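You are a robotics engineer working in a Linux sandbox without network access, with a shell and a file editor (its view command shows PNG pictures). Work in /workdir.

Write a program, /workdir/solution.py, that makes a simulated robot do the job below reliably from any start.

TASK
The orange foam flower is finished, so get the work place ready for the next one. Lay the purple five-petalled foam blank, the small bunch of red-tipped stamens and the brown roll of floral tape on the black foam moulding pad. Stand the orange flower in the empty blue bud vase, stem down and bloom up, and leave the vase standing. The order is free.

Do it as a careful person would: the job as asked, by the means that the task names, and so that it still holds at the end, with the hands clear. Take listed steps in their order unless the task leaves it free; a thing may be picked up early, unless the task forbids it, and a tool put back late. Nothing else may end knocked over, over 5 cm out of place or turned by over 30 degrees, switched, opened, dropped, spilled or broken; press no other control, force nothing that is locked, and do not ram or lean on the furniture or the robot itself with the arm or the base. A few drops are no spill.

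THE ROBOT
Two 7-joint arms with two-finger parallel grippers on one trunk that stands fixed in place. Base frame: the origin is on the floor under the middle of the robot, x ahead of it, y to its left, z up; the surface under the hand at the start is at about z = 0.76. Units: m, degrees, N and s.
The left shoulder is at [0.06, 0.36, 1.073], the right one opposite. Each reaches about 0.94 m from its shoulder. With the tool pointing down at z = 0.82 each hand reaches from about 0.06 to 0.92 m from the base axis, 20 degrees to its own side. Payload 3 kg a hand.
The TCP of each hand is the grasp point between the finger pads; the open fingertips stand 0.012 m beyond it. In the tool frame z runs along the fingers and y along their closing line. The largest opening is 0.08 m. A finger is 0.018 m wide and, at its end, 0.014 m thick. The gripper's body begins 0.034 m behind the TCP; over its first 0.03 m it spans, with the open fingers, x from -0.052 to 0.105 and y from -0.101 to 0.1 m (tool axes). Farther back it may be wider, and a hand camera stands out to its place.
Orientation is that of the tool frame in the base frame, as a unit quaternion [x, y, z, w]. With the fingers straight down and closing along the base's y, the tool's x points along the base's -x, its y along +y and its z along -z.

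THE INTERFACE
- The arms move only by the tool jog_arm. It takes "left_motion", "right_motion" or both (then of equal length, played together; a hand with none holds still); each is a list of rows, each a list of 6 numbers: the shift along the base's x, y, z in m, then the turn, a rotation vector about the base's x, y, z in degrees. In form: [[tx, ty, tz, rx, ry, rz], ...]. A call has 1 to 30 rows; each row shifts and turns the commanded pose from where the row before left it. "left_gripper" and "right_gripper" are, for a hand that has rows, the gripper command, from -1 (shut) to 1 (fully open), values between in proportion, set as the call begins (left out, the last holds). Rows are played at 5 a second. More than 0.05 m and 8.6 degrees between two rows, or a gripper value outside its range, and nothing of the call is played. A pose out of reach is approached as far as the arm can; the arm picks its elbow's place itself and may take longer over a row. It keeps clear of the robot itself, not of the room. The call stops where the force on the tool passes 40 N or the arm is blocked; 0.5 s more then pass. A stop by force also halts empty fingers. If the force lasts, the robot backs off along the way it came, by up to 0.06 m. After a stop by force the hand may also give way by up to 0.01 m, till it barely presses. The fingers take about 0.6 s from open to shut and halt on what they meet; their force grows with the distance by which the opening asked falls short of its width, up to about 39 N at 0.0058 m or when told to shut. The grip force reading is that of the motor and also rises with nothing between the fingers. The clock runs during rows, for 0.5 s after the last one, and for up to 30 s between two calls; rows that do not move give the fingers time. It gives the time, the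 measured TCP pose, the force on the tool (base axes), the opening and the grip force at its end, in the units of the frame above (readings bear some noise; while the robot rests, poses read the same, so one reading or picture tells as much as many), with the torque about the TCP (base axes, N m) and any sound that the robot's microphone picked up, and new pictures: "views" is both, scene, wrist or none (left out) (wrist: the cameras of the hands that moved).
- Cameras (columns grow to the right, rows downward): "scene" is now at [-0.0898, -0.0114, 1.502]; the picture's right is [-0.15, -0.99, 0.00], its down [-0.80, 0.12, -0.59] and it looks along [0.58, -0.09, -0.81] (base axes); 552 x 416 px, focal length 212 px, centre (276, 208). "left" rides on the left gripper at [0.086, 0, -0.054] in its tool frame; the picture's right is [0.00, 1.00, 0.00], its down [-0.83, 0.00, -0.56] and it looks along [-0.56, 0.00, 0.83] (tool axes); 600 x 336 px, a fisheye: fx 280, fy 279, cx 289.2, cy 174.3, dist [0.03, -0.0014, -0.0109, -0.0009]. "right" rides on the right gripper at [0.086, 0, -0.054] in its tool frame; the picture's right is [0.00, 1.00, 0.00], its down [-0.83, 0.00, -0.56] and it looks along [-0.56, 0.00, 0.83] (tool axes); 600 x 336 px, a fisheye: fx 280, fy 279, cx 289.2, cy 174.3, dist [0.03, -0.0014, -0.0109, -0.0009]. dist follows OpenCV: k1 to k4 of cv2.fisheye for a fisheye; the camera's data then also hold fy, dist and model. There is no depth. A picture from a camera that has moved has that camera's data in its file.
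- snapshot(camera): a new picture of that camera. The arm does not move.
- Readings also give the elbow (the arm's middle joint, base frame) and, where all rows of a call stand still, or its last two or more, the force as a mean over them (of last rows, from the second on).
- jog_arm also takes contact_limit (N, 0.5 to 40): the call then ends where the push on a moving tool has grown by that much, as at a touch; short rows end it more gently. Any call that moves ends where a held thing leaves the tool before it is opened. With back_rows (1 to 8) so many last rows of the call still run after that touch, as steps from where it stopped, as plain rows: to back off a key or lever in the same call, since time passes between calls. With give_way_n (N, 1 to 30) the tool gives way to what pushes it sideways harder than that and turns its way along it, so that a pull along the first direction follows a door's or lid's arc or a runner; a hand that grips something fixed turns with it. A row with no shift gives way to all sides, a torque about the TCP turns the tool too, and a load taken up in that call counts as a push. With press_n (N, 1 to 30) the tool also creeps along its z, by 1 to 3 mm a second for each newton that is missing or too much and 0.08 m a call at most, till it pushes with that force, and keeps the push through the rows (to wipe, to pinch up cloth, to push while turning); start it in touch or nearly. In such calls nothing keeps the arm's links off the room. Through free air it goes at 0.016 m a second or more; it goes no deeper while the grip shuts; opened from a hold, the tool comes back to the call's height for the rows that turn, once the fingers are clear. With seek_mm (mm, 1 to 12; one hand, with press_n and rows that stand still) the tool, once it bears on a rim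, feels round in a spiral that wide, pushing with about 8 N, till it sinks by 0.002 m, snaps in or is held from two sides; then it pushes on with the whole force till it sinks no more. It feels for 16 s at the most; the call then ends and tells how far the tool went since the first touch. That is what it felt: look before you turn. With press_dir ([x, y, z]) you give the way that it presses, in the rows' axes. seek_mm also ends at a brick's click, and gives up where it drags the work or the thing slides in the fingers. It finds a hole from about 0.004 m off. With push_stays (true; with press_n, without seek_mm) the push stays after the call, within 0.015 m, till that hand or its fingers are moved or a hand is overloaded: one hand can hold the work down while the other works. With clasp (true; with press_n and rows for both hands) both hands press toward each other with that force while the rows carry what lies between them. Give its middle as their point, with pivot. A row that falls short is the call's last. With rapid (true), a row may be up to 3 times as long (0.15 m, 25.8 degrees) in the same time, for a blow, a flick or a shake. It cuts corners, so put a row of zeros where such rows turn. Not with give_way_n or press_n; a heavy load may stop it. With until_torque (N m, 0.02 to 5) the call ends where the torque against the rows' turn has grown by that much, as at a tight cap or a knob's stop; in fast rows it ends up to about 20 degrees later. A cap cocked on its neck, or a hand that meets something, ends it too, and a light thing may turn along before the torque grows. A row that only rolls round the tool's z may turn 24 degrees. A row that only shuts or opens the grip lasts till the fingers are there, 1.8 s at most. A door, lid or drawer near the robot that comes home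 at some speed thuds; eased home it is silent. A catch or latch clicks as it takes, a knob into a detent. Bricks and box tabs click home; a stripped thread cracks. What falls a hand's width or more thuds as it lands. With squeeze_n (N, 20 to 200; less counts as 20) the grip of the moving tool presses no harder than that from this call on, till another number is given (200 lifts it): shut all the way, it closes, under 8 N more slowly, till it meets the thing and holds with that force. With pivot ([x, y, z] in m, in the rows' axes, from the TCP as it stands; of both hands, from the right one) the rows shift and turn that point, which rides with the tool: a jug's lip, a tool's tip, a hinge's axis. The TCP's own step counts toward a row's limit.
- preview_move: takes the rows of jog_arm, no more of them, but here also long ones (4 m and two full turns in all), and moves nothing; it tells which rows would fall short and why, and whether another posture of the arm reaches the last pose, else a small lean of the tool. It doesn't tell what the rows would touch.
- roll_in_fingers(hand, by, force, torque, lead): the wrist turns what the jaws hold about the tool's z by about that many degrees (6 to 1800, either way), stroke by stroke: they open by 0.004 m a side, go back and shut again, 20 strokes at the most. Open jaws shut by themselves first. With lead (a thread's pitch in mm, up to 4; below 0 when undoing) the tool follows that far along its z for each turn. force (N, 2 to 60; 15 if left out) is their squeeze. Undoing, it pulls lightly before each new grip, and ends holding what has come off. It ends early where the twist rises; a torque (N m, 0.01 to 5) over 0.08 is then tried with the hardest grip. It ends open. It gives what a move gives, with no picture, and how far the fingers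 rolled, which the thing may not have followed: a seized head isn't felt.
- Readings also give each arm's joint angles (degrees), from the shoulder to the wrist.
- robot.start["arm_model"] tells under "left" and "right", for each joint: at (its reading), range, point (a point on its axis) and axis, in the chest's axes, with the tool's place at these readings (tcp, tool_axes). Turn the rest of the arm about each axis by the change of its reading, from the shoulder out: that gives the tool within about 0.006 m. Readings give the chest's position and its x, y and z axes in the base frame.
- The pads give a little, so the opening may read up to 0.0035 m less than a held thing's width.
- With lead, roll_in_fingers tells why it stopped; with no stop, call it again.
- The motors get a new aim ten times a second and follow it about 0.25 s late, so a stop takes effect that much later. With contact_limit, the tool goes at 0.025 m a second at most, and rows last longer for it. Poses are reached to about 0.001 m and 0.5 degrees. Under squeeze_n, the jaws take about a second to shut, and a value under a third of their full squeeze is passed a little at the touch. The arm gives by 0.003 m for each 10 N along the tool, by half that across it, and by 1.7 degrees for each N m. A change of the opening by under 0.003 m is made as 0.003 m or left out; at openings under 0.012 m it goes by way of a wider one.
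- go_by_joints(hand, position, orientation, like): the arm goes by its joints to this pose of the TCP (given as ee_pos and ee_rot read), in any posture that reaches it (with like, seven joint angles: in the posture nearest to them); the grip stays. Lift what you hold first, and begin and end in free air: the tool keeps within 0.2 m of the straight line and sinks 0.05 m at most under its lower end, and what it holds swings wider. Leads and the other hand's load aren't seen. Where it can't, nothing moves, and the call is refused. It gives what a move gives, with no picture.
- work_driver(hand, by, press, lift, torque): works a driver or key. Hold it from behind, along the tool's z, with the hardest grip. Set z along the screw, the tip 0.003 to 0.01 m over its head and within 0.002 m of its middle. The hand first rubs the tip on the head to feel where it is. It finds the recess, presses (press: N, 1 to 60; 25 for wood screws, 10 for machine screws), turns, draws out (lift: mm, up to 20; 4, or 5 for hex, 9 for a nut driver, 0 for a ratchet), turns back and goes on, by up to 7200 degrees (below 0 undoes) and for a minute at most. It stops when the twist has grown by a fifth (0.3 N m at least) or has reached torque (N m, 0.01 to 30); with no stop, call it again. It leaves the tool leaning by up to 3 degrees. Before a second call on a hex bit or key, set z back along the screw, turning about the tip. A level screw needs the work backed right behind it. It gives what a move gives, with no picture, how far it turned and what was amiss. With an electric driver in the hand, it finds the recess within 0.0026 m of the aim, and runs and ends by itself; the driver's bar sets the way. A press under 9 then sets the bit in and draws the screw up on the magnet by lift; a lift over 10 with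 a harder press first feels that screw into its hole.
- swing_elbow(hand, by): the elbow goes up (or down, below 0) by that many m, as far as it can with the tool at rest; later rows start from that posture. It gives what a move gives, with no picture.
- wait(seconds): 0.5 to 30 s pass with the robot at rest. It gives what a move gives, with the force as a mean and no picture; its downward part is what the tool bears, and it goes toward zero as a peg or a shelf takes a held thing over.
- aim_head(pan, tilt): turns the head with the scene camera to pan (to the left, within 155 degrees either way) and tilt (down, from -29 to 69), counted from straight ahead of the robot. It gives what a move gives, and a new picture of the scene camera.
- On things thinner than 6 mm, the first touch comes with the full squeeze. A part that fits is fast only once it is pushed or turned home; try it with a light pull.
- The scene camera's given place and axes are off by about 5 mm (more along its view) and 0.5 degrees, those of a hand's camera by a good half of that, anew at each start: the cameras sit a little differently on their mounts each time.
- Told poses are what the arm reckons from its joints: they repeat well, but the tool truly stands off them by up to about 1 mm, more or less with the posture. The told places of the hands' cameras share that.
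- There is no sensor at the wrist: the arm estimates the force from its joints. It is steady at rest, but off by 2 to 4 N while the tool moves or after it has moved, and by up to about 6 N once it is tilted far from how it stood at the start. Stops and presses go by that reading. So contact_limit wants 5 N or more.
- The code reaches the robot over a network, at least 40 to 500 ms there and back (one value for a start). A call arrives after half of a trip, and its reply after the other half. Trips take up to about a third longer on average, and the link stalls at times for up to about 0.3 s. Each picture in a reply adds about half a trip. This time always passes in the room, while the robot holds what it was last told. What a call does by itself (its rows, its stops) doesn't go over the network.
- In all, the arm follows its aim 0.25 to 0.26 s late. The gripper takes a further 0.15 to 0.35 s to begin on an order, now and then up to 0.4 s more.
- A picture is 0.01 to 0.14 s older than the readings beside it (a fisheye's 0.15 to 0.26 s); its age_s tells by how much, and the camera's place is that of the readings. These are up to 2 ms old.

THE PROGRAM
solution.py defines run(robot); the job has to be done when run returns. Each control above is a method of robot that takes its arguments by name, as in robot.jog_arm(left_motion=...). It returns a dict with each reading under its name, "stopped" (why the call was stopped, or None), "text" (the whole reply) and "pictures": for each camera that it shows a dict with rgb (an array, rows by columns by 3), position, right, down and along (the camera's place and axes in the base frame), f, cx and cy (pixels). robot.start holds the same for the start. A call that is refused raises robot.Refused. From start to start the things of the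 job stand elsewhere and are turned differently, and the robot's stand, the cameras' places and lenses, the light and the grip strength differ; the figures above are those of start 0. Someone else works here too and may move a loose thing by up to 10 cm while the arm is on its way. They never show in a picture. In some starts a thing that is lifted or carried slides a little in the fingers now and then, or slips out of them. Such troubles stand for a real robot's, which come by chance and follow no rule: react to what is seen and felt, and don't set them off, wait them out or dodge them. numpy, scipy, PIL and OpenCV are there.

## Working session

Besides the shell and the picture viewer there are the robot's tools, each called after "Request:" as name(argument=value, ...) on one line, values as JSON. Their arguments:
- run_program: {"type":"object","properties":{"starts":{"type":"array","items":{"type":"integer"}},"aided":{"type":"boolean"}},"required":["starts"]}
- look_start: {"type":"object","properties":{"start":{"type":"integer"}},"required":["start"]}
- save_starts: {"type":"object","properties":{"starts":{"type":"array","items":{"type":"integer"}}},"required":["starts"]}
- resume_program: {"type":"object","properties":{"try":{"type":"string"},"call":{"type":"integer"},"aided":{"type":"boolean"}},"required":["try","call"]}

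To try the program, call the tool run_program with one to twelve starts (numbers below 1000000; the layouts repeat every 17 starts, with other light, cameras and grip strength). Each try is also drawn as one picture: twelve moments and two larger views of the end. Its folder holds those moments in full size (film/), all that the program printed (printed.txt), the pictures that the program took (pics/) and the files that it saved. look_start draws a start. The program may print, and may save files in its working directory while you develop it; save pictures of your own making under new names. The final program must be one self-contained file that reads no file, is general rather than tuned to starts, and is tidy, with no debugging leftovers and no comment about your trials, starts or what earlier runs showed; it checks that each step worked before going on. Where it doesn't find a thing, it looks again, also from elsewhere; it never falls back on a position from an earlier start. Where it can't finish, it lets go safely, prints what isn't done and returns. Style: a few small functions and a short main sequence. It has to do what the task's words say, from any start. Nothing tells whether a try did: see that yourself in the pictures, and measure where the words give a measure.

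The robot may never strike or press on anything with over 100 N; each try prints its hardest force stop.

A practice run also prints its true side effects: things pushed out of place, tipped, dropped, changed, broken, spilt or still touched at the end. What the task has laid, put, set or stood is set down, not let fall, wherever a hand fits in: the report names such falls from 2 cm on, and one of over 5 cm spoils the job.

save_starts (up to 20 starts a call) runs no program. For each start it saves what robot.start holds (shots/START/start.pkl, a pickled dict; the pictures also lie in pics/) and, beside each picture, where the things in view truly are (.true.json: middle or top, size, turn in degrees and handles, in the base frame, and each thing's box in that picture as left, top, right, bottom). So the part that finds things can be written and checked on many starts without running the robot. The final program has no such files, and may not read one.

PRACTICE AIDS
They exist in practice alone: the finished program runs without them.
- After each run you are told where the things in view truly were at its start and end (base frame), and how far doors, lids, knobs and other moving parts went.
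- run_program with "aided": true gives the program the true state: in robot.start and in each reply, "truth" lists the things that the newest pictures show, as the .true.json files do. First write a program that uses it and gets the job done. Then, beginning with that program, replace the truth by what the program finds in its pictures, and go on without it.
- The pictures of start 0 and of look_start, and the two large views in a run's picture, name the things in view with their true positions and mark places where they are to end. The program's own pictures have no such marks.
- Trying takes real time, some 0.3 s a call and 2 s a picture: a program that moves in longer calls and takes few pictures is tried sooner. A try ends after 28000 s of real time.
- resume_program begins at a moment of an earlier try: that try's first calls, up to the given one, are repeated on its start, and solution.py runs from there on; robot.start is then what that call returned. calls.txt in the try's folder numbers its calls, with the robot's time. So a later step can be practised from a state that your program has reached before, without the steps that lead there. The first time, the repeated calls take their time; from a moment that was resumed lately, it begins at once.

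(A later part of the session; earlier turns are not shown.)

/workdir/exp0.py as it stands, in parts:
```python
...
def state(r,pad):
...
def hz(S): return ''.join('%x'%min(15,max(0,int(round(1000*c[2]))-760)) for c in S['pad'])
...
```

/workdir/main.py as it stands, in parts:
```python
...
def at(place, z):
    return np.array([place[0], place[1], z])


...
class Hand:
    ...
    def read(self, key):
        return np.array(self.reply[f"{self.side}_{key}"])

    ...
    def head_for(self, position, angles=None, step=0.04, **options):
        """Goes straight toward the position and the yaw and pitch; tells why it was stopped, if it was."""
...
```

Request:
resume_program(try="031_start106", call=54, aided=true)

```text
start 106: the program ran to its end; ended at 80 s after 7 calls; force stops 0; side effects: none; picture: runs/032_start106/film.png
truly, at the start (base frame, m): floral tape roll middle [0.356, -0.071, 0.766], turned -94.0 degrees; moulding pad middle [0.707, -0.003, 0.766]; foam flower blank middle [0.5, -0.1, 0.76], its own corners [[0.476, -0.119, 0.76], [0.51, -0.128, 0.76], [0.53, -0.095, 0.76], [0.501, -0.071, 0.76]], 100% lying open; stamen bunch middle [0.438, -0.01, 0.763], turned 30.0 degrees; foam flower middle [0.528, 0.173, 0.775], turned -90.0 degrees; blue bud vase top [0.712, 0.166, 0.768], turned 135.0 degrees; iron middle [0.836, -0.236, 0.858], turned -63.0 degrees; foam flower blank middle [0.633, -0.155, 0.763], its own corners [[0.602, -0.156, 0.763], [0.624, -0.183, 0.763], [0.66, -0.169, 0.763], [0.652, -0.133, 0.763]], 100% lying open; foam leaf middle [0.636, 0.36, 0.764], its own corners [[0.625, 0.384, 0.764], [0.621, 0.342, 0.764], [0.642, 0.338, 0.764], [0.655, 0.377, 0.764]], 100% lying open; cutting mat middle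 [0.775, -0.05, 0.761], turned -90.0 degrees; foam leaf middle [0.635, 0.462, 0.764], its own corners [[0.617, 0.48, 0.764], [0.627, 0.44, 0.764], [0.648, 0.443, 0.764], [0.647, 0.485, 0.764]], 100% lying open; foam flower blank middle [0.691, 0.04, 0.769], its own corners [[0.664, 0.052, 0.769], [0.672, 0.018, 0.769], [0.71, 0.016, 0.769], [0.718, 0.053, 0.769]], 100% lying open; blank tray middle [0.675, 0.41, 0.767], turned -90.0 degrees; foam flower blank middle [0.711, 0.41, 0.764], its own corners [[0.681, 0.406, 0.764], [0.705, 0.381, 0.764], [0.739, 0.399, 0.764], [0.727, 0.434, 0.764]], 100% lying open; bud vase middle [0.712, 0.166, 0.812], turned 135.0 degrees; sponge middle [0.655, -0.435, 0.776]
truly, at the end (base frame, m): floral tape roll middle [0.356, -0.071, 0.766], turned -94.0 degrees; moulding pad middle [0.707, -0.003, 0.766]; foam flower blank middle [0.677, -0.023, 0.772], its own corners [[0.655, -0.041, 0.773], [0.689, -0.045, 0.769], [0.705, -0.015, 0.769], [0.673, 0.0, 0.771]], 93% lying open; stamen bunch middle [0.744, -0.075, 0.772], turned 94.0 degrees; foam flower middle [0.528, 0.173, 0.775], turned -90.0 degrees; blue bud vase top [0.712, 0.166, 0.768], turned 135.0 degrees; cutting mat middle [0.775, -0.05, 0.761], turned -90.0 degrees; foam flower blank middle [0.633, -0.155, 0.763], its own corners [[0.602, -0.156, 0.763], [0.624, -0.183, 0.763], [0.66, -0.169, 0.763], [0.652, -0.133, 0.763]], 100% lying open; foam flower blank middle [0.691, 0.04, 0.769], its own corners [[0.664, 0.052, 0.769], [0.672, 0.018, 0.769], [0.71, 0.016, 0.769], [0.718, 0.053, 0.769]], 100% lying open; iron middle [0.836, -0.236, 0.858], turned -63.0 degrees; loose tape end middle [0.817, 0.018, 0.773], its own corners [[0.835, -0.038, 0.763], [0.848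, 0.004, 0.774], [0.848, 0.005, 0.763], [0.825, -0.041, 0.763]], 93% lying open; floral tape roll middle [0.818, 0.019, 0.768], turned -90.0 degrees; ball tool middle [0.895, -0.019, 0.768], turned -35.0 degrees; stamen bunch middle [0.834, 0.087, 0.766], turned -90.0 degrees; mobile phone middle [0.923, 0.032, 0.766], turned -90.0 degrees; bud vase middle [0.712, 0.166, 0.812], turned 135.0 degrees
held [ 0.7166 -0.0762  0.7828] 0.0266 [([0.744, -0.074, 0.773], 94.0, 6, [0.768, 0.778])] 6653
open [ 0.7165 -0.0764  0.7827] 0.0357 [([0.744, -0.075, 0.771], 94.0, 3, [0.767, 0.775])] 6653
wait [ 0.7165 -0.0764  0.7827] 0.0357 [([0.744, -0.075, 0.771], 94.0, 3, [0.767, 0.775])] 6653
wait [ 0.7165 -0.0763  0.7827] 0.0357 [([0.744, -0.075, 0.771], 94.0, 3, [0.767, 0.775])] 6653
wait [ 0.7165 -0.0763  0.7827] 0.0357 [([0.744, -0.075, 0.771], 94.0, 3, [0.767, 0.775])] 6653
up [ 0.7165 -0.0763  0.8292] 0.0357 [([0.744, -0.075, 0.772], 94.0, 2, [0.768, 0.776])] 6653
wait [ 0.7167 -0.0762  0.8297] 0.0357 [([0.744, -0.075, 0.772], 94.0, 2, [0.768, 0.776])] 6653
```

```bash
cd /workdir && cat > exp.py <<'EOF'
def run(robot):
    R=Hand(robot,'right'); P=R.position
    def show(tag,r):
        pad=np.array([x for x in r['truth'] if x['name']=='moulding pad'][0]['centre'])
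        x=[x for x in r['truth'] if x['name']=='stamen bunch' and abs(x['size'][1]-.064)<.002]
        print(tag,R.position,R.read('opening'),[(x['centre'],x['yaw'],x['tilt'],x['foot_top_z']) for x in x],hz(state(r,pad)))
    show('start',robot.start)
    R.head_for(at(P,0.83),step=0.02); show('up',R.reply)
    R.head_for(at(P,1.05)); show('high',R.reply)
    for k in range(6): R.reply=robot.wait(seconds=5); show('wait',R.reply)
EOF
cat main.py hook.py exp0.py exp.py > solution.py
```

```text
(no output)
```

Request:
resume_program(try="031_start106", call=55, aided=true)

```text
start 106: the program ran to its end; ended at 111 s after 8 calls; force stops 0; side effects: none; picture: runs/033_start106/film.png
truly, at the start (base frame, m): floral tape roll middle [0.356, -0.071, 0.766], turned -94.0 degrees; moulding pad middle [0.707, -0.003, 0.766]; foam flower blank middle [0.5, -0.1, 0.76], its own corners [[0.476, -0.119, 0.76], [0.51, -0.128, 0.76], [0.53, -0.095, 0.76], [0.501, -0.071, 0.76]], 100% lying open; stamen bunch middle [0.438, -0.01, 0.763], turned 30.0 degrees; foam flower middle [0.528, 0.173, 0.775], turned -90.0 degrees; blue bud vase top [0.712, 0.166, 0.768], turned 135.0 degrees; iron middle [0.836, -0.236, 0.858], turned -63.0 degrees; foam flower blank middle [0.633, -0.155, 0.763], its own corners [[0.602, -0.156, 0.763], [0.624, -0.183, 0.763], [0.66, -0.169, 0.763], [0.652, -0.133, 0.763]], 100% lying open; foam leaf middle [0.636, 0.36, 0.764], its own corners [[0.625, 0.384, 0.764], [0.621, 0.342, 0.764], [0.642, 0.338, 0.764], [0.655, 0.377, 0.764]], 100% lying open; cutting mat middle [0.775, -0.05, 0.761], turned -90.0 degrees; foam leaf middle [0.635, 0.462, 0.764], its own corners [[0.617, 0.48, 0.764], [0.627, 0.44,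 0.764], [0.648, 0.443, 0.764], [0.647, 0.485, 0.764]], 100% lying open; foam flower blank middle [0.691, 0.04, 0.769], its own corners [[0.664, 0.052, 0.769], [0.672, 0.018, 0.769], [0.71, 0.016, 0.769], [0.718, 0.053, 0.769]], 100% lying open; blank tray middle [0.675, 0.41, 0.767], turned -90.0 degrees; foam flower blank middle [0.711, 0.41, 0.764], its own corners [[0.681, 0.406, 0.764], [0.705, 0.381, 0.764], [0.739, 0.399, 0.764], [0.727, 0.434, 0.764]], 100% lying open; bud vase middle [0.712, 0.166, 0.812], turned 135.0 degrees; sponge middle [0.655, -0.435, 0.776]
truly, at the end (base frame, m): floral tape roll middle [0.356, -0.071, 0.766], turned -94.0 degrees; moulding pad middle [0.707, -0.003, 0.766]; foam flower blank middle [0.677, -0.024, 0.772], its own corners [[0.655, -0.041, 0.773], [0.69, -0.045, 0.769], [0.705, -0.015, 0.769], [0.673, 0.0, 0.772]], 94% lying open; stamen bunch middle [0.729, -0.053, 0.799], turned 107.0 degrees; foam flower middle [0.528, 0.173, 0.775], turned -90.0 degrees; blue bud vase top [0.712, 0.166, 0.768], turned 135.0 degrees; iron middle [0.836, -0.236, 0.858], turned -63.0 degrees; cutting mat middle [0.775, -0.05, 0.761], turned -90.0 degrees; foam flower blank middle [0.691, 0.04, 0.769], its own corners [[0.664, 0.052, 0.769], [0.672, 0.018, 0.769], [0.71, 0.016, 0.769], [0.718, 0.053, 0.769]], 100% lying open; loose tape end middle [0.817, 0.018, 0.773], its own corners [[0.835, -0.038, 0.763], [0.848, 0.004, 0.774], [0.848, 0.005, 0.763], [0.824, -0.041, 0.763]], 93% lying open; foam flower blank middle [0.633, -0.155, 0.763], its own corners [[0.602, -0.156, 0.763], [0.624, -0.183, 0.763], [0.66, -0.169, 0.763], [0.652, -0.133, 0.763]], 100% lying open; floral tape roll middle [0.818, 0.019, 0.768], turned -90.0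 degrees; ball tool middle [0.895, -0.019, 0.768], turned -35.0 degrees; bud vase middle [0.712, 0.166, 0.812], turned 135.0 degrees; stamen bunch middle [0.834, 0.087, 0.766], turned -90.0 degrees; foam leaf middle [0.635, 0.462, 0.764], its own corners [[0.617, 0.48, 0.764], [0.627, 0.44, 0.764], [0.648, 0.443, 0.764], [0.647, 0.485, 0.764]], 100% lying open
start [ 0.7166 -0.0762  0.7824] 0.0357 [([0.729, -0.053, 0.799], 107.0, 76, [0.765, 0.833])] 6653
up [ 0.7169 -0.076   0.8305] 0.0357 [([0.729, -0.053, 0.799], 107.0, 76, [0.765, 0.833])] 6653
high [ 0.7163 -0.0762  1.0499] 0.0357 [([0.729, -0.053, 0.799], 107.0, 76, [0.765, 0.833])] 6653
wait [ 0.7164 -0.0761  1.0498] 0.0357 [([0.729, -0.053, 0.799], 107.0, 76, [0.765, 0.833])] 6653
wait [ 0.7164 -0.0761  1.0498] 0.0357 [([0.729, -0.053, 0.799], 107.0, 76, [0.765, 0.833])] 6653
wait [ 0.7164 -0.0761  1.0498] 0.0357 [([0.729, -0.053, 0.799], 107.0, 76, [0.765, 0.833])] 6653
wait [ 0.7164 -0.0761  1.0498] 0.0357 [([0.729, -0.053, 0.799], 107.0, 76, [0.765, 0.833])] 6653
wait [ 0.7164 -0.0761  1.0498] 0.0357 [([0.729, -0.053, 0.799], 107.0, 76, [0.765, 0.833])] 6653
wait [ 0.7164 -0.0761  1.0498] 0.0357 [([0.729, -0.053, 0.799], 107.0, 76, [0.765, 0.833])] 6653
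```

```bash
cd /workdir && python3 - <<'EOF'
import pickle,numpy as np,glob
for d in sorted(glob.glob('runs/0(09|1[0168])*'.replace('(09|1[0168])','[01][0-9]'))):
    try: D=pickle.load(open(d+'/data.pkl','rb'))
    except Exception: continue
    out=[]
    def S(x):
        c=[t for t in x[2] or [] if t['name']=='stamen bunch' and abs(t['size'][1]-.064)<.002 and t['centre'][0]<.8]
        return c[0] if c else None
    for a,b in zip(D,D[1:]):
        if a[0]=='held' and b[0]=='after' and S(a) and S(b):
            A,B=S(a),S(b); out.append(f"{int(1000*np.hypot(*(np.array(A['centre'])-B['centre'])[:2]))}mm/{int(B['yaw']-A['yaw'])}/t{A['tilt']}>{B['tilt']}")
    if out: print(d,' '.join(out))
EOF
cat runs/018_start44/log.txt | tail -8 | cut -c1-150; ls runs/011_start7 runs/018_start44
```

```text
runs/009_start12 1mm/-1/t3>2 5mm/-33/t79>2 0mm/1/t2>2 1mm/-1/t3>3 0mm/0/t6>2 1mm/0/t2>2 2mm/-1/t3>2 1mm/0/t3>2 1mm/0/t0>2 1mm/0/t8>2 1mm/0/t2>2
runs/009_start15 1mm/0/t14>2 2mm/-9/t3>2 2mm/8/t6>2 2mm/-1/t2>2 0mm/0/t2>2 1mm/4/t5>2 2mm/-9/t2>2 1mm/-4/t1>2 0mm/-1/t1>2
runs/009_start3 2mm/-9/t0>2 1mm/0/t16>2 1mm/0/t2>2 2mm/-9/t6>2 1mm/-1/t6>2 1mm/0/t1>2 0mm/-7/t2>2 2mm/-7/t2>2 2mm/-10/t3>2 1mm/0/t1>2
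runs/009_start7 1mm/-1/t30>2 1mm/0/t10>2 2mm/-1/t54>2 1mm/0/t2>2 1mm/-9/t2>2 1mm/34/t17>2 0mm/1/t2>2 1mm/1/t6>2 6mm/3/t8>2
runs/010_start15 3mm/-8/t3>2 2mm/-7/t3>2 0mm/-1/t2>2 0mm/0/t3>2 1mm/-4/t3>2 2mm/-8/t1>2 1mm/0/t3>2 2mm/-10/t2>2 9mm/11/t1>2 1mm/0/t5>2 2mm/-5/t3>2 1mm/0/t3>2
runs/010_start3 1mm/0/t7>2 0mm/0/t2>2 1mm/-5/t3>2 2mm/-7/t3>2 3mm/-4/t2>2 1mm/0/t3>2 3mm/0/t3>2 1mm/0/t16>2 0mm/0/t4>2 0mm/0/t2>2 1mm/-7/t3>2 0mm/0/t4>2 1mm/0/t3>2 1mm/0/t1>2
runs/010_start7 1mm/0/t11>2 1mm/0/t3>2 1mm/0/t2>2 1mm/0/t3>2 1mm/0/t3>2 0mm/1/t2>2 1mm/0/t7>2 1mm/0/t2>2
runs/011_start15 1mm/0/t2>2 1mm/0/t4>2 1mm/-1/t4>2 1mm/0/t1>2 2mm/0/t0>2 0mm/0/t2>2 1mm/0/t3>2 1mm/0/t7>2 1mm/0/t0>2 1mm/0/t8>2 1mm/0/t3>2 1mm/0/t4>2 1mm/0/t2>2 1mm/0/t3>2 1mm/0/t3>2 0mm/0/t7>2 1mm/0/t4>2 1mm/0/t4>2 1mm/0/t1>2
runs/011_start7 0mm/0/t6>2 1mm/0/t4>2 1mm/0/t2>2 1mm/-1/t2>2 0mm/0/t3>2 1mm/1/t1>2 1mm/0/t1>2 0mm/0/t2>2 1mm/0/t1>2 1mm/0/t6>2 1mm/0/t5>2 0mm/0/t4>2 0mm/1/t1>2 1mm/0/t1>2 1mm/0/t2>2 1mm/0/t1>2 1mm/0/t1>2 0mm/0/t1>2
runs/013_start24 0mm/0/t2>2 0mm/0/t2>2 0mm/0/t2>2 0mm/0/t2>2 0mm/0/t2>2 0mm/0/t2>2 0mm/0/t2>2
runs/013_start32 0mm/0/t2>2 0mm/0/t2>2 0mm/0/t2>2 0mm/0/t2>2 0mm/0/t2>2 0mm/0/t2>2 0mm/0/t2>2
runs/014_start20 0mm/0/t2>2 0mm/0/t2>2 0mm/0/t2>2
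runs/014_start32 0mm/0/t2>2 0mm/0/t2>2 0mm/0/t2>2 0mm/0/t2>2
STOP stopped in row 3 (right hand): the held thing left the tool; the commanded pose is now the measured one
2 z0.7723 o0.0266 [0.0266, 0.0266, 0.0266, 0.022] dt6.5
STOP stopped in row 4 (right hand): the held thing left the tool; the commanded pose is now the measured one
3 z0.7723 o0.0266 [0.0266, 0.022] dt3.0
4 z0.7722 o0.0266 [0.0266, 0.0266, 0.0266, 0.0266] dt9.1 rel[-0.0265  0.0005 -0.0094] tilt3
5 z0.7722 o0.0266 [0.0266, 0.0266, 0.0266, 0.0266] dt7.2 rel[-0.0279 -0.0004 -0.0094] tilt4
STOP stopped in row 4 (right hand): the held thing left the tool; the commanded pose is now the measured one
6 z0.7721 o0.0266 [0.0266, 0.0266, 0.0218] dt4.6
runs/011_start7:
calls.txt
data.pkl
film
film.png
log.txt
pics
printed.txt
solution.py

runs/018_start44:
calls.txt
film
film.png
log.txt
pics
printed.txt
solution.py
```

```bash
cd /workdir && wc -l main.py && cat main.py
```

```text
522 main.py
"""Lays the purple blank, the stamens and the brown tape on the moulding pad and stands the orange flower in the vase.

Things are found by projecting small point models of them into the pictures of the hand cameras.
A pose on the table is (x, y, yaw). Units are metres, degrees and newtons, in the base frame.
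"""
from collections import namedtuple

import cv2
import numpy as np
from scipy.ndimage import map_coordinates
from scipy.spatial.transform import Rotation

TABLE = 0.76
PAD_TOP = TABLE + 0.008
PAD_HALF = np.array([0.0665, 0.097])
BESIDE_PAD = np.array([0, 0.15, 0])  # where the search for the vase begins
VASE_MOUTH = TABLE + 0.102
STEM = 0.125  # from the flower's grip point to the end of its stem
CARRY = TABLE + 0.05
HIGH = TABLE + 0.29  # the fingertips clear everything on the table
UP = np.array([0.0, 0.0, 1.0])
CAMERA_ON_TOOL = [0.086, 0, -0.054]
RIGHT_SHOULDER = np.array([0.06, -0.36])
EASY_POSTURE = [0, -25, 0, 145, 0, 60, 0]
TRIES = 10

# The jaws' opening to go in with, to close to, the least that shows a hold, and to let go with.
Jaws = namedtuple("Jaws", "wide shut holding loose")
JAWS = {
    "purple blank": Jaws(0.018, 0, 0.0006, 0.028),
    "stamens": Jaws(0.043, 0.022, 0.02, 0.036),
    "tape roll": Jaws(0.03, 0, 0.004, 0.018),
    "flower": Jaws(0.04, 0, 0.0004, 0.07),
}
# A thing's preferred spot in the pad's frame, the radius it needs there, the grip point from that spot,
# and how far the held thing may hang below the fingertips.
Spot = namedtuple("Spot", "preferred radius grip hang")
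SPOTS = {
    "purple blank": Spot([-0.031, -0.018, 0], 0.03, [0, 0, 0], 0.011),
    "stamens": Spot([0, -0.072, 0], 0.017, [0, 0, 0], 0.002),
    "tape roll": Spot([0.029, -0.004, 0], 0.032, [0, -0.029, 0], 0.003),
}


class Failure(Exception):
    """A step did not work."""


# Geometry

def heading(degrees):
    angle = np.radians(degrees)
    return np.stack([np.cos(angle), np.sin(angle), 0 * angle], -1)


def attitude(yaw, pitch):
    """The fingers point down, swung by pitch toward the heading yaw; the camera is behind them."""
    return Rotation.from_euler("ZY", [yaw, 180 - pitch], degrees=True)


def at(place, z):
    return np.array([place[0], place[1], z])


def grid(*axes):
    return np.stack(np.meshgrid(*axes, indexing="ij"), -1).reshape(-1, len(axes))


def arcs(radii, heights, angles=np.arange(0, 360, 20)):
    radius, z, angle = grid(radii, heights, angles).T
    return radius[:, None] * heading(angle) + z[:, None] * UP


def outline(half, z):
    corners = np.c_[half * [[1, 1], [1, -1], [-1, -1], [-1, 1], [1, 1]], [z] * 5]
    return np.linspace(corners[:-1], corners[1:], 12).reshape(-1, 3)


def placed(points, poses, z):
    """The points of a model at each of the poses, as an array of poses by points by 3."""
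    poses, points = np.atleast_2d(poses)[:, None], np.atleast_2d(points)
    turned = points[:, :1] * heading(poses[..., 2]) + points[:, 1:2] * heading(poses[..., 2] + 90)
    return poses * [1, 1, 0] + turned + (points[:, 2:] + z) * UP


# Seeing

# The turn after which a thing looks the same, the least score that counts, and the cue that its points show.
Model = namedtuple("Model", "period least parts")
PETALS = np.arange(0, 360, 72)
VASE_WALL = np.vstack([arcs([r], [z]) for r, z in ((.018, .006), (.02, .025), (.017, .055), (.013, .085), (.012, .1))])
MODELS = {
    "pad": Model(180, 0.8, [
        ("dark", outline(PAD_HALF - 0.012, 0.008)),
        ("dark", outline(PAD_HALF - 0.003, 0.008)),
        ("not dark", outline(PAD_HALF + 0.005, 0.006))]),
    "vase": Model(0, 0.65, [
        ("blue", arcs([0.005], [0.02, 0.05, 0.08], PETALS)),
        ("blue", VASE_WALL)]),
    "flower": Model(360, 0.7, [
        ("orange", grid([0.024, 0.03, 0.036], np.linspace(-0.018, 0.018, 5), [0.027, 0.04])),
        ("stem", np.linspace([-0.12, 0, 0.003], [0, 0, 0.02], 30)),
        ("not orange", grid([0.002, 0.056], [-0.015, 0.015], [0.025]))]),
    "raised bloom": Model(0, 0.75, [
        ("orange", arcs([0.006, 0.014], [0.172], PETALS))]),
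    "purple blank": Model(72, 0.7, [
        ("purple", arcs([0.008], [0])),
        ("purple", arcs([0.02, 0.028], [0], np.r_[PETALS - 3, PETALS + 3])),
        ("not purple", np.vstack([arcs([0.026], [0], PETALS + 36), arcs([0.034], [0], PETALS)]))]),
    "blank on the pad": Model(0, 0.65, [
        ("pink or purple", arcs([0.006, 0.012, 0.018], [0.002])),
        ("not pink or purple", arcs([0.036], [0.002]))]),
    "tape roll": Model(0, 0.7, [
        ("brown", arcs([0.026, 0.031], [0.003, 0.012])),
        ("not brown", arcs([0.014, 0.043], [0.006]))]),
    "stamens": Model(360, 0.55, [
        ("red", arcs([0.0205], [0.003], np.linspace(-34, 34, 11))),
        ("pale", arcs([0.004, 0.008, 0.012], [0.003], np.linspace(-22, 22, 5))),
        ("wire", np.linspace([-0.03, 0, 0.001], [-0.001, 0, 0.002], 15)),
        ("not red", arcs([0.029], [0.003], np.linspace(-34, 34, 7))),
        ("not pale", grid([-0.012, -0.006, 0], [-0.009, 0.009], [0]))]),
}


def sample(picture, image, points, outside=0.0):
    """The image's values where the fisheye camera sees these points."""
    x, y, z = ((points - picture["position"]) @ picture[axis] for axis in ("right", "down", "along"))
    radius = np.hypot(x, y) + 1e-9
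    angle = np.minimum(np.arctan2(radius, z), 1.3)
    scale = angle * np.polyval([*picture["dist"][::-1], 1], angle ** 2) / radius
    pixels = [picture["cy"] + picture["fy"] * scale * y, picture["cx"] + picture["f"] * scale * x]
    return map_coordinates(image, pixels, order=1, cval=outside)


def ramp(value, low, high):
    return np.clip((value - low) / (high - low), 0, 1)


def against_cloth(rgb, glare):
    """Redness, blueness and lightness as log ratios to the pink table cloth. Glare is taken for the cloth's colour."""
    log = np.log(rgb + 8)
    red, blue, light = log[0] - log[1], log[2] - log[1], log[1]
    bright = light > np.percentile(light, 70) - 0.5
    cloth = bright & (np.abs(red + blue - 0.3) < 0.14) & (glare.max(0) < 0.5)
    red, blue = (plane - (np.median(plane[cloth]) if cloth.any() else 0.15) for plane in (red, blue))
    return red - glare[0] * np.minimum(red, 0), blue - glare[2] * np.minimum(blue, 0), light - np.median(light[bright])


def with_cues(picture):
    """Adds maps, from 0 to 1, of colours and thin dark lines."""
    rgb = cv2.GaussianBlur(picture["rgb"].astype(np.float32), (0, 0), 0.6).transpose(2, 0, 1)
    glare = ramp(rgb, 245, 252)
    red, blue, light = against_cloth(rgb, glare)
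    less_green = cv2.medianBlur(rgb[1].astype(np.uint8), 121) - rgb[1]
    log = np.log(rgb + 8)
    thin = cv2.morphologyEx(log.mean(0), cv2.MORPH_BLACKHAT, np.ones((5, 5)))
    olive = cv2.morphologyEx(0.5 * log[0] - log[1] + log[2], cv2.MORPH_BLACKHAT, np.ones((11, 11)))
    cues = {
        "purple": np.maximum(ramp(blue, 0.08, 0.22) * ramp(blue + red, -0.02, 0.08) * ramp(blue - red, 0.05, 0.15),
                             glare[2] * ramp(less_green, 4, 14)),
        "pink or purple": ramp(np.minimum(rgb[0], rgb[2]) - rgb[1], 6, 16),
        "blue": ramp(blue - red, 0.1, 0.25) * ramp(blue + red, 0.12, 0.04) * ramp(blue, -0.06, 0.01),
        "orange": ramp(blue, -0.2, -0.45) * np.maximum(ramp(red, 0.06, 0.18), glare[0] * ramp(light, 0.05, -0.05)),
        "brown": ramp(blue, -0.08, -0.2) * ramp(light, -0.2, -0.45) * ramp(red, -0.12, -0.04),
        "red": ramp(red, 0.04, 0.3) * ramp(blue, -0.32, -0.2),
        "pale": np.maximum(ramp(red, -0.02, -0.12) * ramp(blue, -0.3, -0.2) * ramp(light, -0.9, -0.6), 0.35 * glare[0]),
        "dark": ramp(light, -0.45, -0.95),
        "stem": ramp(olive, 0.06, 0.45),
        "wire": np.maximum(ramp(thin, 0.01, 0.2), ramp(light, -0.7, -1.0)),
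    }
    return {**picture, **cues, **{"not " + name: 1 - cue for name, cue in cues.items()}}


def agreement(pictures, parts):
    """From 0 to 1: how well all the parts show their cues in all the pictures."""
    means = [sample(picture, picture[cue], points).mean(-1) for cue, points in parts for picture in pictures]
    return np.prod(means, 0) ** (1 / len(means))


def climb(score, candidates, steps):
    """The best of the candidates, refined on ever finer grids, and its score."""
    best = candidates[np.argmax(score(candidates))]
    for shrink in (1, 0.5, 0.25, 0.12):
        candidates = best + shrink * grid(*[np.linspace(-step, step, 5 if step else 1) for step in steps])
        scores = score(candidates)
        best = candidates[scores >= scores.max() - 1e-3].mean(0)
    return best, scores.max()


def best_match(pictures, name, centre, reach, z):
    """Tries the whole model, turned every way, at the spots where its first part fits best."""
    period, _, parts = MODELS[name]
    step = 0.008 if name == "pad" else 0.003
    cue, points = parts[0]
    middle = points.mean(0) * [1, 1, 0]
    spots = placed(grid(*[np.arange(-r, r, step) for r in reach * np.ones(2)], [0]), centre, 0)[0]
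    fits = agreement(pictures, [(cue, placed((points - middle) * [0.6, 0.6, 1] if period == 360 else points, spots, z))])
    yaws = np.arange(0, period or 1, 3) - period / 2
    poses = spots[np.argsort(-fits)[:150], None] - middle[0] * heading(yaws) + yaws[:, None] * UP
    return climb(lambda tried: agreement(pictures, [(c, placed(p, tried, z)) for c, p in parts]),
                 poses.reshape(-1, 3), [1.4 * step, 1.4 * step, 5 if period else 0])


def locate(pictures, name, centre, reach, z=TABLE):
    """The pose of the thing within reach of the centre, resting at height z, or None."""
    pose, score = best_match(pictures, name, centre, reach, z)
    return pose if score >= MODELS[name].least else None


def stem_end(pictures, grip):
    """Where the stem that hangs from the grip point ends."""
    shares = np.linspace(0.4, 0.92, 24)[:, None]
    ends = grip + grid(np.arange(-0.02, 0.02, 0.002), np.arange(-0.06, 0.06, 0.002), [-STEM])
    end, score = climb(lambda tried: agreement(pictures, [("stem", grip + shares * (tried[:, None] - grip))]),
                       ends, [0.003, 0.003, 0])
    return end if score >= 0.35 else None


def within_pad(place, pad, margin):
    return np.all(np.abs(heading(pad[2] + np.array([0, 90])) @ at(place - pad, 0)) < PAD_HALF + margin)


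def on_pad(picture, name, pad):
    model = "blank on the pad" if name == "purple blank" else name
    pose, score = best_match([picture], model, pad, PAD_HALF - 0.006, PAD_TOP)
    return score > 0.78 and within_pad(pose, pad, -0.45 * SPOTS[name].radius)


def in_vase(picture, pad):
    vase = locate([picture], "vase", pad + BESIDE_PAD, 0.22)
    return vase is not None and locate([picture], "raised bloom", vase, 0.03) is not None


def free_spot(picture, name, pad):
    """The bare spot on the pad that lies nearest to the thing's preferred one."""
    preferred, radius, grip, _ = SPOTS[name]
    shifts = grid(np.arange(-0.06, 0.061, 0.003), np.arange(-0.045, 0.016, 0.003), [0])
    shifts = shifts[(shifts + preferred + grip) @ [1, -1, 0] < 0.088]  # the iron stands past the far right corner
    spots = placed(shifts + preferred, pad, 0)[0]
    bare = agreement([picture], [("dark", placed(arcs(radius * np.array([0.4, 0.8, 1.1]), [0]), spots, PAD_TOP))])
    return spots[np.argmax(bare - 4 * np.linalg.norm(shifts, axis=1))] + pad[2] * UP


# Moving

class Hand:
    def __init__(self, robot, side):
        self.robot, self.side, self.reply = robot, side, robot.start
        self.held, self.trail = None, []

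    def read(self, key):
        return np.array(self.reply[f"{self.side}_{key}"])

    @property
    def position(self):
        return self.read("ee_pos")

    def angles(self):
        _, across, along = Rotation.from_quat(self.read("ee_rot")).as_matrix().T
        yaw = (np.degrees(np.arctan2(-across[0], across[1])) + 135) % 360 - 135
        return np.array([yaw, np.degrees(np.arctan2(along @ heading(yaw), -along[2]))])

    def look(self):
        return with_cues(self.robot.snapshot(camera=self.side)["pictures"][self.side])

    def play(self, rows, opening=None, **options):
        """Plays the rows and tells why they were stopped, if they were."""
        if opening is not None:
            options[self.side + "_gripper"] = opening / 0.04 - 1
        self.reply = self.robot.jog_arm(**{self.side + "_motion": np.asarray(rows).tolist()}, **options)
        return self.reply["stopped"]

    def stay(self, rows, opening=None, **options):
        return self.play(np.zeros((rows, 6)), opening, **options)

    def head_for(self, position, angles=None, step=0.04, **options):
        """Goes straight toward the position and the yaw and pitch; tells why it was stopped, if it was."""
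        start, shift = self.angles(), position - self.position
        end = start if angles is None else np.array(angles)
        count = int(max(np.linalg.norm(shift) / step, np.linalg.norm(end - start) / 7)) + 1
        turns = [attitude(*between) for between in np.linspace(start, end, count + 1)]
        turns[0] = Rotation.from_quat(self.read("ee_rot"))
        rows = [np.r_[shift / count, (b * a.inv()).as_rotvec(degrees=True)] for a, b in zip(turns, turns[1:])]
        for first in range(0, count, 30):
            if stopped := self.play(rows[first:first + 30], **options):
                return stopped
        return None

    def move(self, position, angles=None, **options):
        """Like head_for, but it has to arrive, and with what it holds."""
        self.trail.append((self.position, self.angles()))
        stopped = self.head_for(position, angles, **options)
        if stopped or np.linalg.norm(self.position - position) > 0.008:
            raise Failure(stopped or f"the {self.side} hand cannot reach {position.round(2)}")
        if self.held and not self.holds():
            raise Failure("it is not between the fingers")

    def touch(self, z):
        """Lowers the hand till it meets what is expected at this height."""
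        self.head_for(at(self.position, z + 0.004), contact_limit=7)
        for _ in range(2):
            self.head_for(at(self.position, z - 0.003), step=0.0012, contact_limit=5)
            if self.position[2] < z + 0.0012:
                return
        if self.position[2] > z + 0.004:
            raise Failure("something is in the fingers' way")

    def settle(self, position):
        """Creeps down till the height is just right or what it holds comes to rest."""
        stopped = self.head_for(position, step=0.003, contact_limit=7)
        for _ in range(6):
            error = position[2] - self.position[2]
            if stopped or abs(error) < 0.0005:
                return
            stopped = self.play([[0, 0, 0.6 * error, 0, 0, 0]], contact_limit=7)

    def grip(self, name, **options):
        self.stay(5, JAWS[name].shut, **options)
        self.held, self.trail = name, []

    def holds(self):
        return self.read("opening") >= JAWS[self.held].holding and self.read("finger_force") > 5

    def let_go(self):
        self.stay(4, JAWS[self.held].loose)
        self.held = None

    def put_back(self):
        """Takes what the hand still holds back the way it came, and lets go there."""
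        if self.held:
            for position, angles in reversed(self.trail):
                if self.holds():
                    self.head_for(position, angles, contact_limit=10)
            self.let_go()

    def park(self):
        """Rises, withdraws to its own side and brings the arm into an easy posture."""
        home = np.array([0.42, 0.45 if self.side == "left" else -0.4, HIGH])
        self.head_for(at(self.position, HIGH))
        self.head_for(home, (0, 0), opening=0.08)
        try:
            self.reply = self.robot.go_by_joints(
                hand=self.side, position=home.tolist(), orientation=[0, 1, 0, 0], like=EASY_POSTURE)
        except self.robot.Refused as why:
            print(f"The {self.side} arm keeps its posture: {why}")


# The job

def view_pad(hand):
    """Finds the pad and looks at it from close by: its pose and that picture."""
    for view in grid([0.58, 0.7], [-0.08, -0.3, 0.12], [0]):
        hand.head_for(at(view, HIGH), (0, 0))
        pad = locate([hand.look()], "pad", view + [0.15, 0, 0], 0.22)
        if pad is not None:
            hand.head_for(at(pad, HIGH - 0.02) - [0.05, 0, 0], (0, 0))
            picture = hand.look()
            pad = locate([picture], "pad", pad, 0.12)
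        if pad is not None:
            return pad, picture
    raise Failure("the pad is nowhere to be seen")


def grip_pose(name, pose):
    """Where, and with which yaw, the hand takes the thing."""
    if name == "flower":
        return at(pose, (pose[2] + 135) % 360 - 135)
    if name == "stamens":  # across the tips of the fan, from either end
        return at(pose + 0.019 * heading(pose[2]), (pose[2] + 60) % 180 - 60)
    return at(pose + SPOTS[name].grip, 0)


def hover_over(hand, name, pose):
    """Looks from close above, following the thing if it was moved: the grip pose, or None if it isn't there."""
    for _ in range(3):
        grip = grip_pose(name, pose)
        hand.move(at(grip, TABLE + (0.18 if name == "flower" else 0.11)), (grip[2], 0), opening=JAWS[name].wide)
        pose = locate([hand.look()], name, pose, 0.13)
        if pose is None:
            return None
        if np.linalg.norm((grip_pose(name, pose) - grip)[:2]) < 0.02:
            return grip_pose(name, pose)
    return None


def find(hand, name, pad):
    """Searches the table, from the front of the pad outward, and ends over the thing: its grip pose."""
    sideways = [0.15, 0.35, -0.05] if hand.side == "left" else [-0.08, -0.33, 0.06]
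    for view in grid([-0.26, -0.1], sideways, [0]) + at(pad, 0):
        hand.head_for(at(hand.position, max(hand.position[2], HIGH - 0.03)))
        hand.head_for(at(view, HIGH - 0.03), (0, -12), opening=0.08)
        pose = locate([hand.look()], name, view, 0.2)
        if pose is not None and pose[0] < pad[0] + 0.07:
            grip = grip_pose(name, pose)
            hand.move(at(grip, hand.position[2]), (grip[2], 0))
            if (grip := hover_over(hand, name, pose)) is not None:
                return grip
    raise Failure("it is nowhere to be seen")


def lay_on_pad(hand, name, pad, picture):
    """Takes the thing with the fingertips on the table, carries it low and lets go just short of pressing the pad."""
    target = placed(SPOTS[name].grip, free_spot(picture, name, pad), 0)[0, 0]
    lean = np.clip((np.linalg.norm(target[:2] - RIGHT_SHOULDER) - 0.78) * 280, 0, 14)
    fingertips = 0.012 * np.cos(np.radians(lean)) + 0.009 * np.sin(np.radians(lean))
    grip = find(hand, name, pad)
    hand.move(at(grip, CARRY), (grip[2], lean))
    floor = PAD_TOP if within_pad(grip, pad, 0.01) else TABLE
    if name == "purple blank":  # too thin to take by its edge: pinch up a fold
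        hand.touch(floor + fingertips + 0.001)
        hand.stay(2, press_n=6)
        hand.grip(name, press_n=6)
    else:
        hand.touch(floor + fingertips)
        hand.grip(name)
    hand.move(at(grip, CARRY), step=0.02)
    hand.move(np.array([max(grip[0], target[0] - 0.21), target[1], CARRY]), (pad[2], lean))
    hand.move(at(target, CARRY))
    now = locate([hand.look()], "pad", pad, 0.12)
    if now is not None and np.linalg.norm((now - pad)[:2]) > 0.025:
        raise Failure("the pad has been moved")
    hand.settle(at(target, PAD_TOP + fingertips + SPOTS[name].hang))
    hand.let_go()
    hand.move(at(target, CARRY + 0.02), step=0.02)


def side_views(hand, vase):
    """Two pictures of the vase and the space above it, from different sides."""
    pictures = []
    for yaw in (75, 30):
        camera = at(vase, VASE_MOUTH + 0.215) - 0.28 * heading(yaw)
        hand.move(camera - attitude(yaw, 25).apply(CAMERA_ON_TOOL), (yaw, 25))
        pictures.append(hand.look())
    return pictures


def thread_stem(hand, watcher, vase):
    """Lines the stem up with the vase and dips it, till the other hand's camera shows its end inside the mouth."""
    hover = hand.position[2]
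    for _ in range(8):
        pictures = side_views(watcher, vase)
        vase, end = locate(pictures, "vase", vase, 0.13), stem_end(pictures, hand.position)
        if vase is None or end is None:
            break
        miss = at(vase - end, 0)
        if end[2] < VASE_MOUTH - 0.01 and np.linalg.norm(miss) < 0.009:
            return
        yaw, pitch = hand.angles()
        ahead = (end - hand.position) @ heading(yaw)
        swing = ahead if abs(ahead) > 0.008 else 0
        if np.linalg.norm(miss) > 0.03:
            watcher.move(watcher.position - 0.1 * heading(30))
        hand.move(at(hand.position, hover))
        hand.move(hand.position + miss + swing * heading(yaw), (yaw, pitch - np.degrees(np.arctan2(swing, STEM))))
        if np.linalg.norm(miss) < 0.003 and abs(ahead) < 0.012:
            hand.trail.append((hand.position, hand.angles()))
            hand.head_for(at(hand.position, VASE_MOUTH + STEM - 0.02), contact_limit=6)
    raise Failure("its stem could not be lined up with the vase")


def stand_flower(hand, watcher, pad, picture):
    """Takes the flower by its stem, turns it upright and lowers it into the vase till it stands on the bottom."""
    vase = locate([picture], "vase", pad + BESIDE_PAD, 0.22)
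    if vase is None:
        vase = locate(side_views(watcher, pad + BESIDE_PAD), "vase", pad + BESIDE_PAD, 0.25)
    if vase is None:
        raise Failure("the vase is nowhere to be seen")
    watcher.park()
    grip = find(hand, "flower", pad)
    hand.move(at(grip, TABLE + 0.07), (grip[2], 0))
    hand.head_for(at(grip, TABLE + 0.021), contact_limit=7)
    if hand.position[2] > TABLE + 0.035:
        raise Failure("something is in the hand's way")
    hand.grip("flower")
    hand.move(at(grip, TABLE + 0.06) - [0.03, 0, 0], step=0.02)
    upright, hover = (-80, 82), VASE_MOUTH + STEM + 0.035
    hand.move(at(grip, TABLE + 0.17) + [-0.03, 0.03, 0], (-40, 40))
    hand.move(at(grip, hover) + [0, 0.06, 0], upright)
    hand.move(at(vase, hover))
    watcher.move(np.array([0.45, -0.25, HIGH + 0.03]), (30, 25))
    thread_stem(hand, watcher, vase)
    hand.head_for(at(hand.position, TABLE + STEM - 0.025), contact_limit=6)
    if hand.position[2] > TABLE + STEM + 0.035:
        raise Failure("its stem does not go into the vase")
    hand.let_go()
    hand.move(hand.position + attitude(*hand.angles()).apply([0, 0, -0.08]), step=0.02)


def unfinished(pad, picture):
    missing = [name for name in SPOTS if not on_pad(picture, name, pad)]
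    if not in_vase(picture, pad):
        missing.append("flower")
    return missing


def run(robot):
    left, right = Hand(robot, "left"), Hand(robot, "right")
    tries = dict.fromkeys(JAWS, 0)
    missing = list(JAWS)
    try:
        while True:
            right.park()
            left.park()
            pad, picture = view_pad(right)
            missing = unfinished(pad, picture)
            name = min(missing, key=lambda thing: tries[thing] // 2, default=None)
            if name is None or tries[name] == TRIES:
                break
            tries[name] += 1
            try:
                if name == "flower":
                    stand_flower(left, right, pad, picture)
                else:
                    lay_on_pad(right, name, pad, picture)
            except (Failure, robot.Refused) as why:
                print(f"{name}: {why}")
                right.put_back()
                left.put_back()
    except Failure as why:
        print(why)
    right.park()
    print("Not done: " + ", ".join(missing) if missing else "All done.")
```

```bash
cd /workdir && cat hook.py && cat moved.py && cat lg.sh && ls runs | tail -30
```

```text
# ---- development hook
import pickle as _pk, inspect as _insp
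_PICS,_LOG=[],[]
def _look(self):
    r=self.robot.snapshot(camera=self.side); p=r["pictures"][self.side]
    _PICS.append((_insp.stack()[1].function,p,r.get("truth"),self.position,self.read("ee_rot"))); _LOG.append(f"PIC {len(_PICS)-1} {_PICS[-1][0]}")
    return with_cues(p)
Hand.look=_look
_bm=best_match
def best_match(pictures,name,centre,reach,z):
    q,s=_bm(pictures,name,centre,reach,z); _LOG.append(f"   {name} {q.round(4).tolist()} {s:.2f}"); return q,s
_se=stem_end
def stem_end(pictures,grip):
    e=_se(pictures,grip); _LOG.append(f"   stem_end {None if e is None else (e-grip).round(4)} grip {grip}"); return e
_play=Hand.play
def _p(self,rows,opening=None,**o):
    st=_play(self,rows,opening,**o); r=self.reply; h=self.side
    _LOG.append(f"{r['time_s']:.0f} {h[0]} {'/'.join(f.function for f in _insp.stack()[1:4][::-1])} {r[h+'_ee_pos']} a{self.angles().round(0)} F{r[h+'_force']} o{r[h+'_opening']} {r[h+'_finger_force']} q{np.round(r[h+'_joint angles']).astype(int).tolist()} {'STOP '+st[:110] if st else ''} {r.get('sound') or ''}")
    return st
Hand.play=_p
_run=run
def run(robot):
    try: _run(robot)
    finally:
        _pk.dump(_PICS,open('data.pkl','wb')); open('log.txt','w').write('\n'.join(_LOG)+'\n')
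# report finds that differ from the layout's start positions, slips and failures
import sys,re,glob,json,numpy as np,ev
L={}
for d in glob.glob('shots/*'):
    n=int(d.split('/')[1]); T={}
    for f in glob.glob(d+'/pics/*.true.json'): T.update(ev.truths(json.load(open(f))['things']))
    L.setdefault(n%17,{}).update(T)
for d in sys.argv[1:]:
    n=int(d.split('start')[1]); T=L[n%17]; out=[]; tag=''; last={}
    for l in open(d+'/log.txt'):
        if l.startswith('PIC'): tag=l.split()[2]; k=l.split()[1]
        m=re.match(r'   ([a-z ]+) \[([^]]*)\] ([0-9.]+)',l)
        if m and m[1] in T and (tag=='hover_over' or m[1] in('vase','pad') and tag in('view_pad','side_views')):
            q=np.array(eval(m[2])); e=(q-T[m[1]])[:2]
            if np.hypot(*e)>0.02 and float(m[3])>0.6 and np.hypot(*(e-last.get(m[1],0)))>0.02: out.append(f"{k}:{m[1]} {(1000*e).round().astype(int).tolist()} s{m[3]}"); last[m[1]]=e
        if 'held thing left' in l: out.append('SLIP@'+l.split()[0])
    zs=[]; prev=''
    for l in open(d+'/log.txt'):
        if 'lay_on_pad/let_go' in l: zs.append(re.search(r', (0\.[0-9]+)\] a',l)[1])
    print(d[5:],'rel',' '.join(zs),'settle',sum('settle' in l for l in open(d+'/log.txt')),'|','; '.join(out))
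# lg.sh run pattern before after
grep -h -B${3:-0} -A${4:-0} -E "$2" runs/$1/log.txt | sed -E 's/ q\[[^]]*\]//; s/stopped in row/row/; s/\((right|left) hand\): the//; s/head_for//; s/lay_on_pad\///' | cut -c1-170
017_start62
018_start44
018_start52
019_start100
019_start101
019_start102
019_start103
019_start104
019_start105
020_start103
021_start103
022_start103
023_start103
024_start103
025_start103
026_start103
027_start103
028_start103
029_start103
030_start103
031_start106
031_start107
031_start108
031_start109
031_start110
031_start111
031_start112
031_start113
032_start106
033_start106
```

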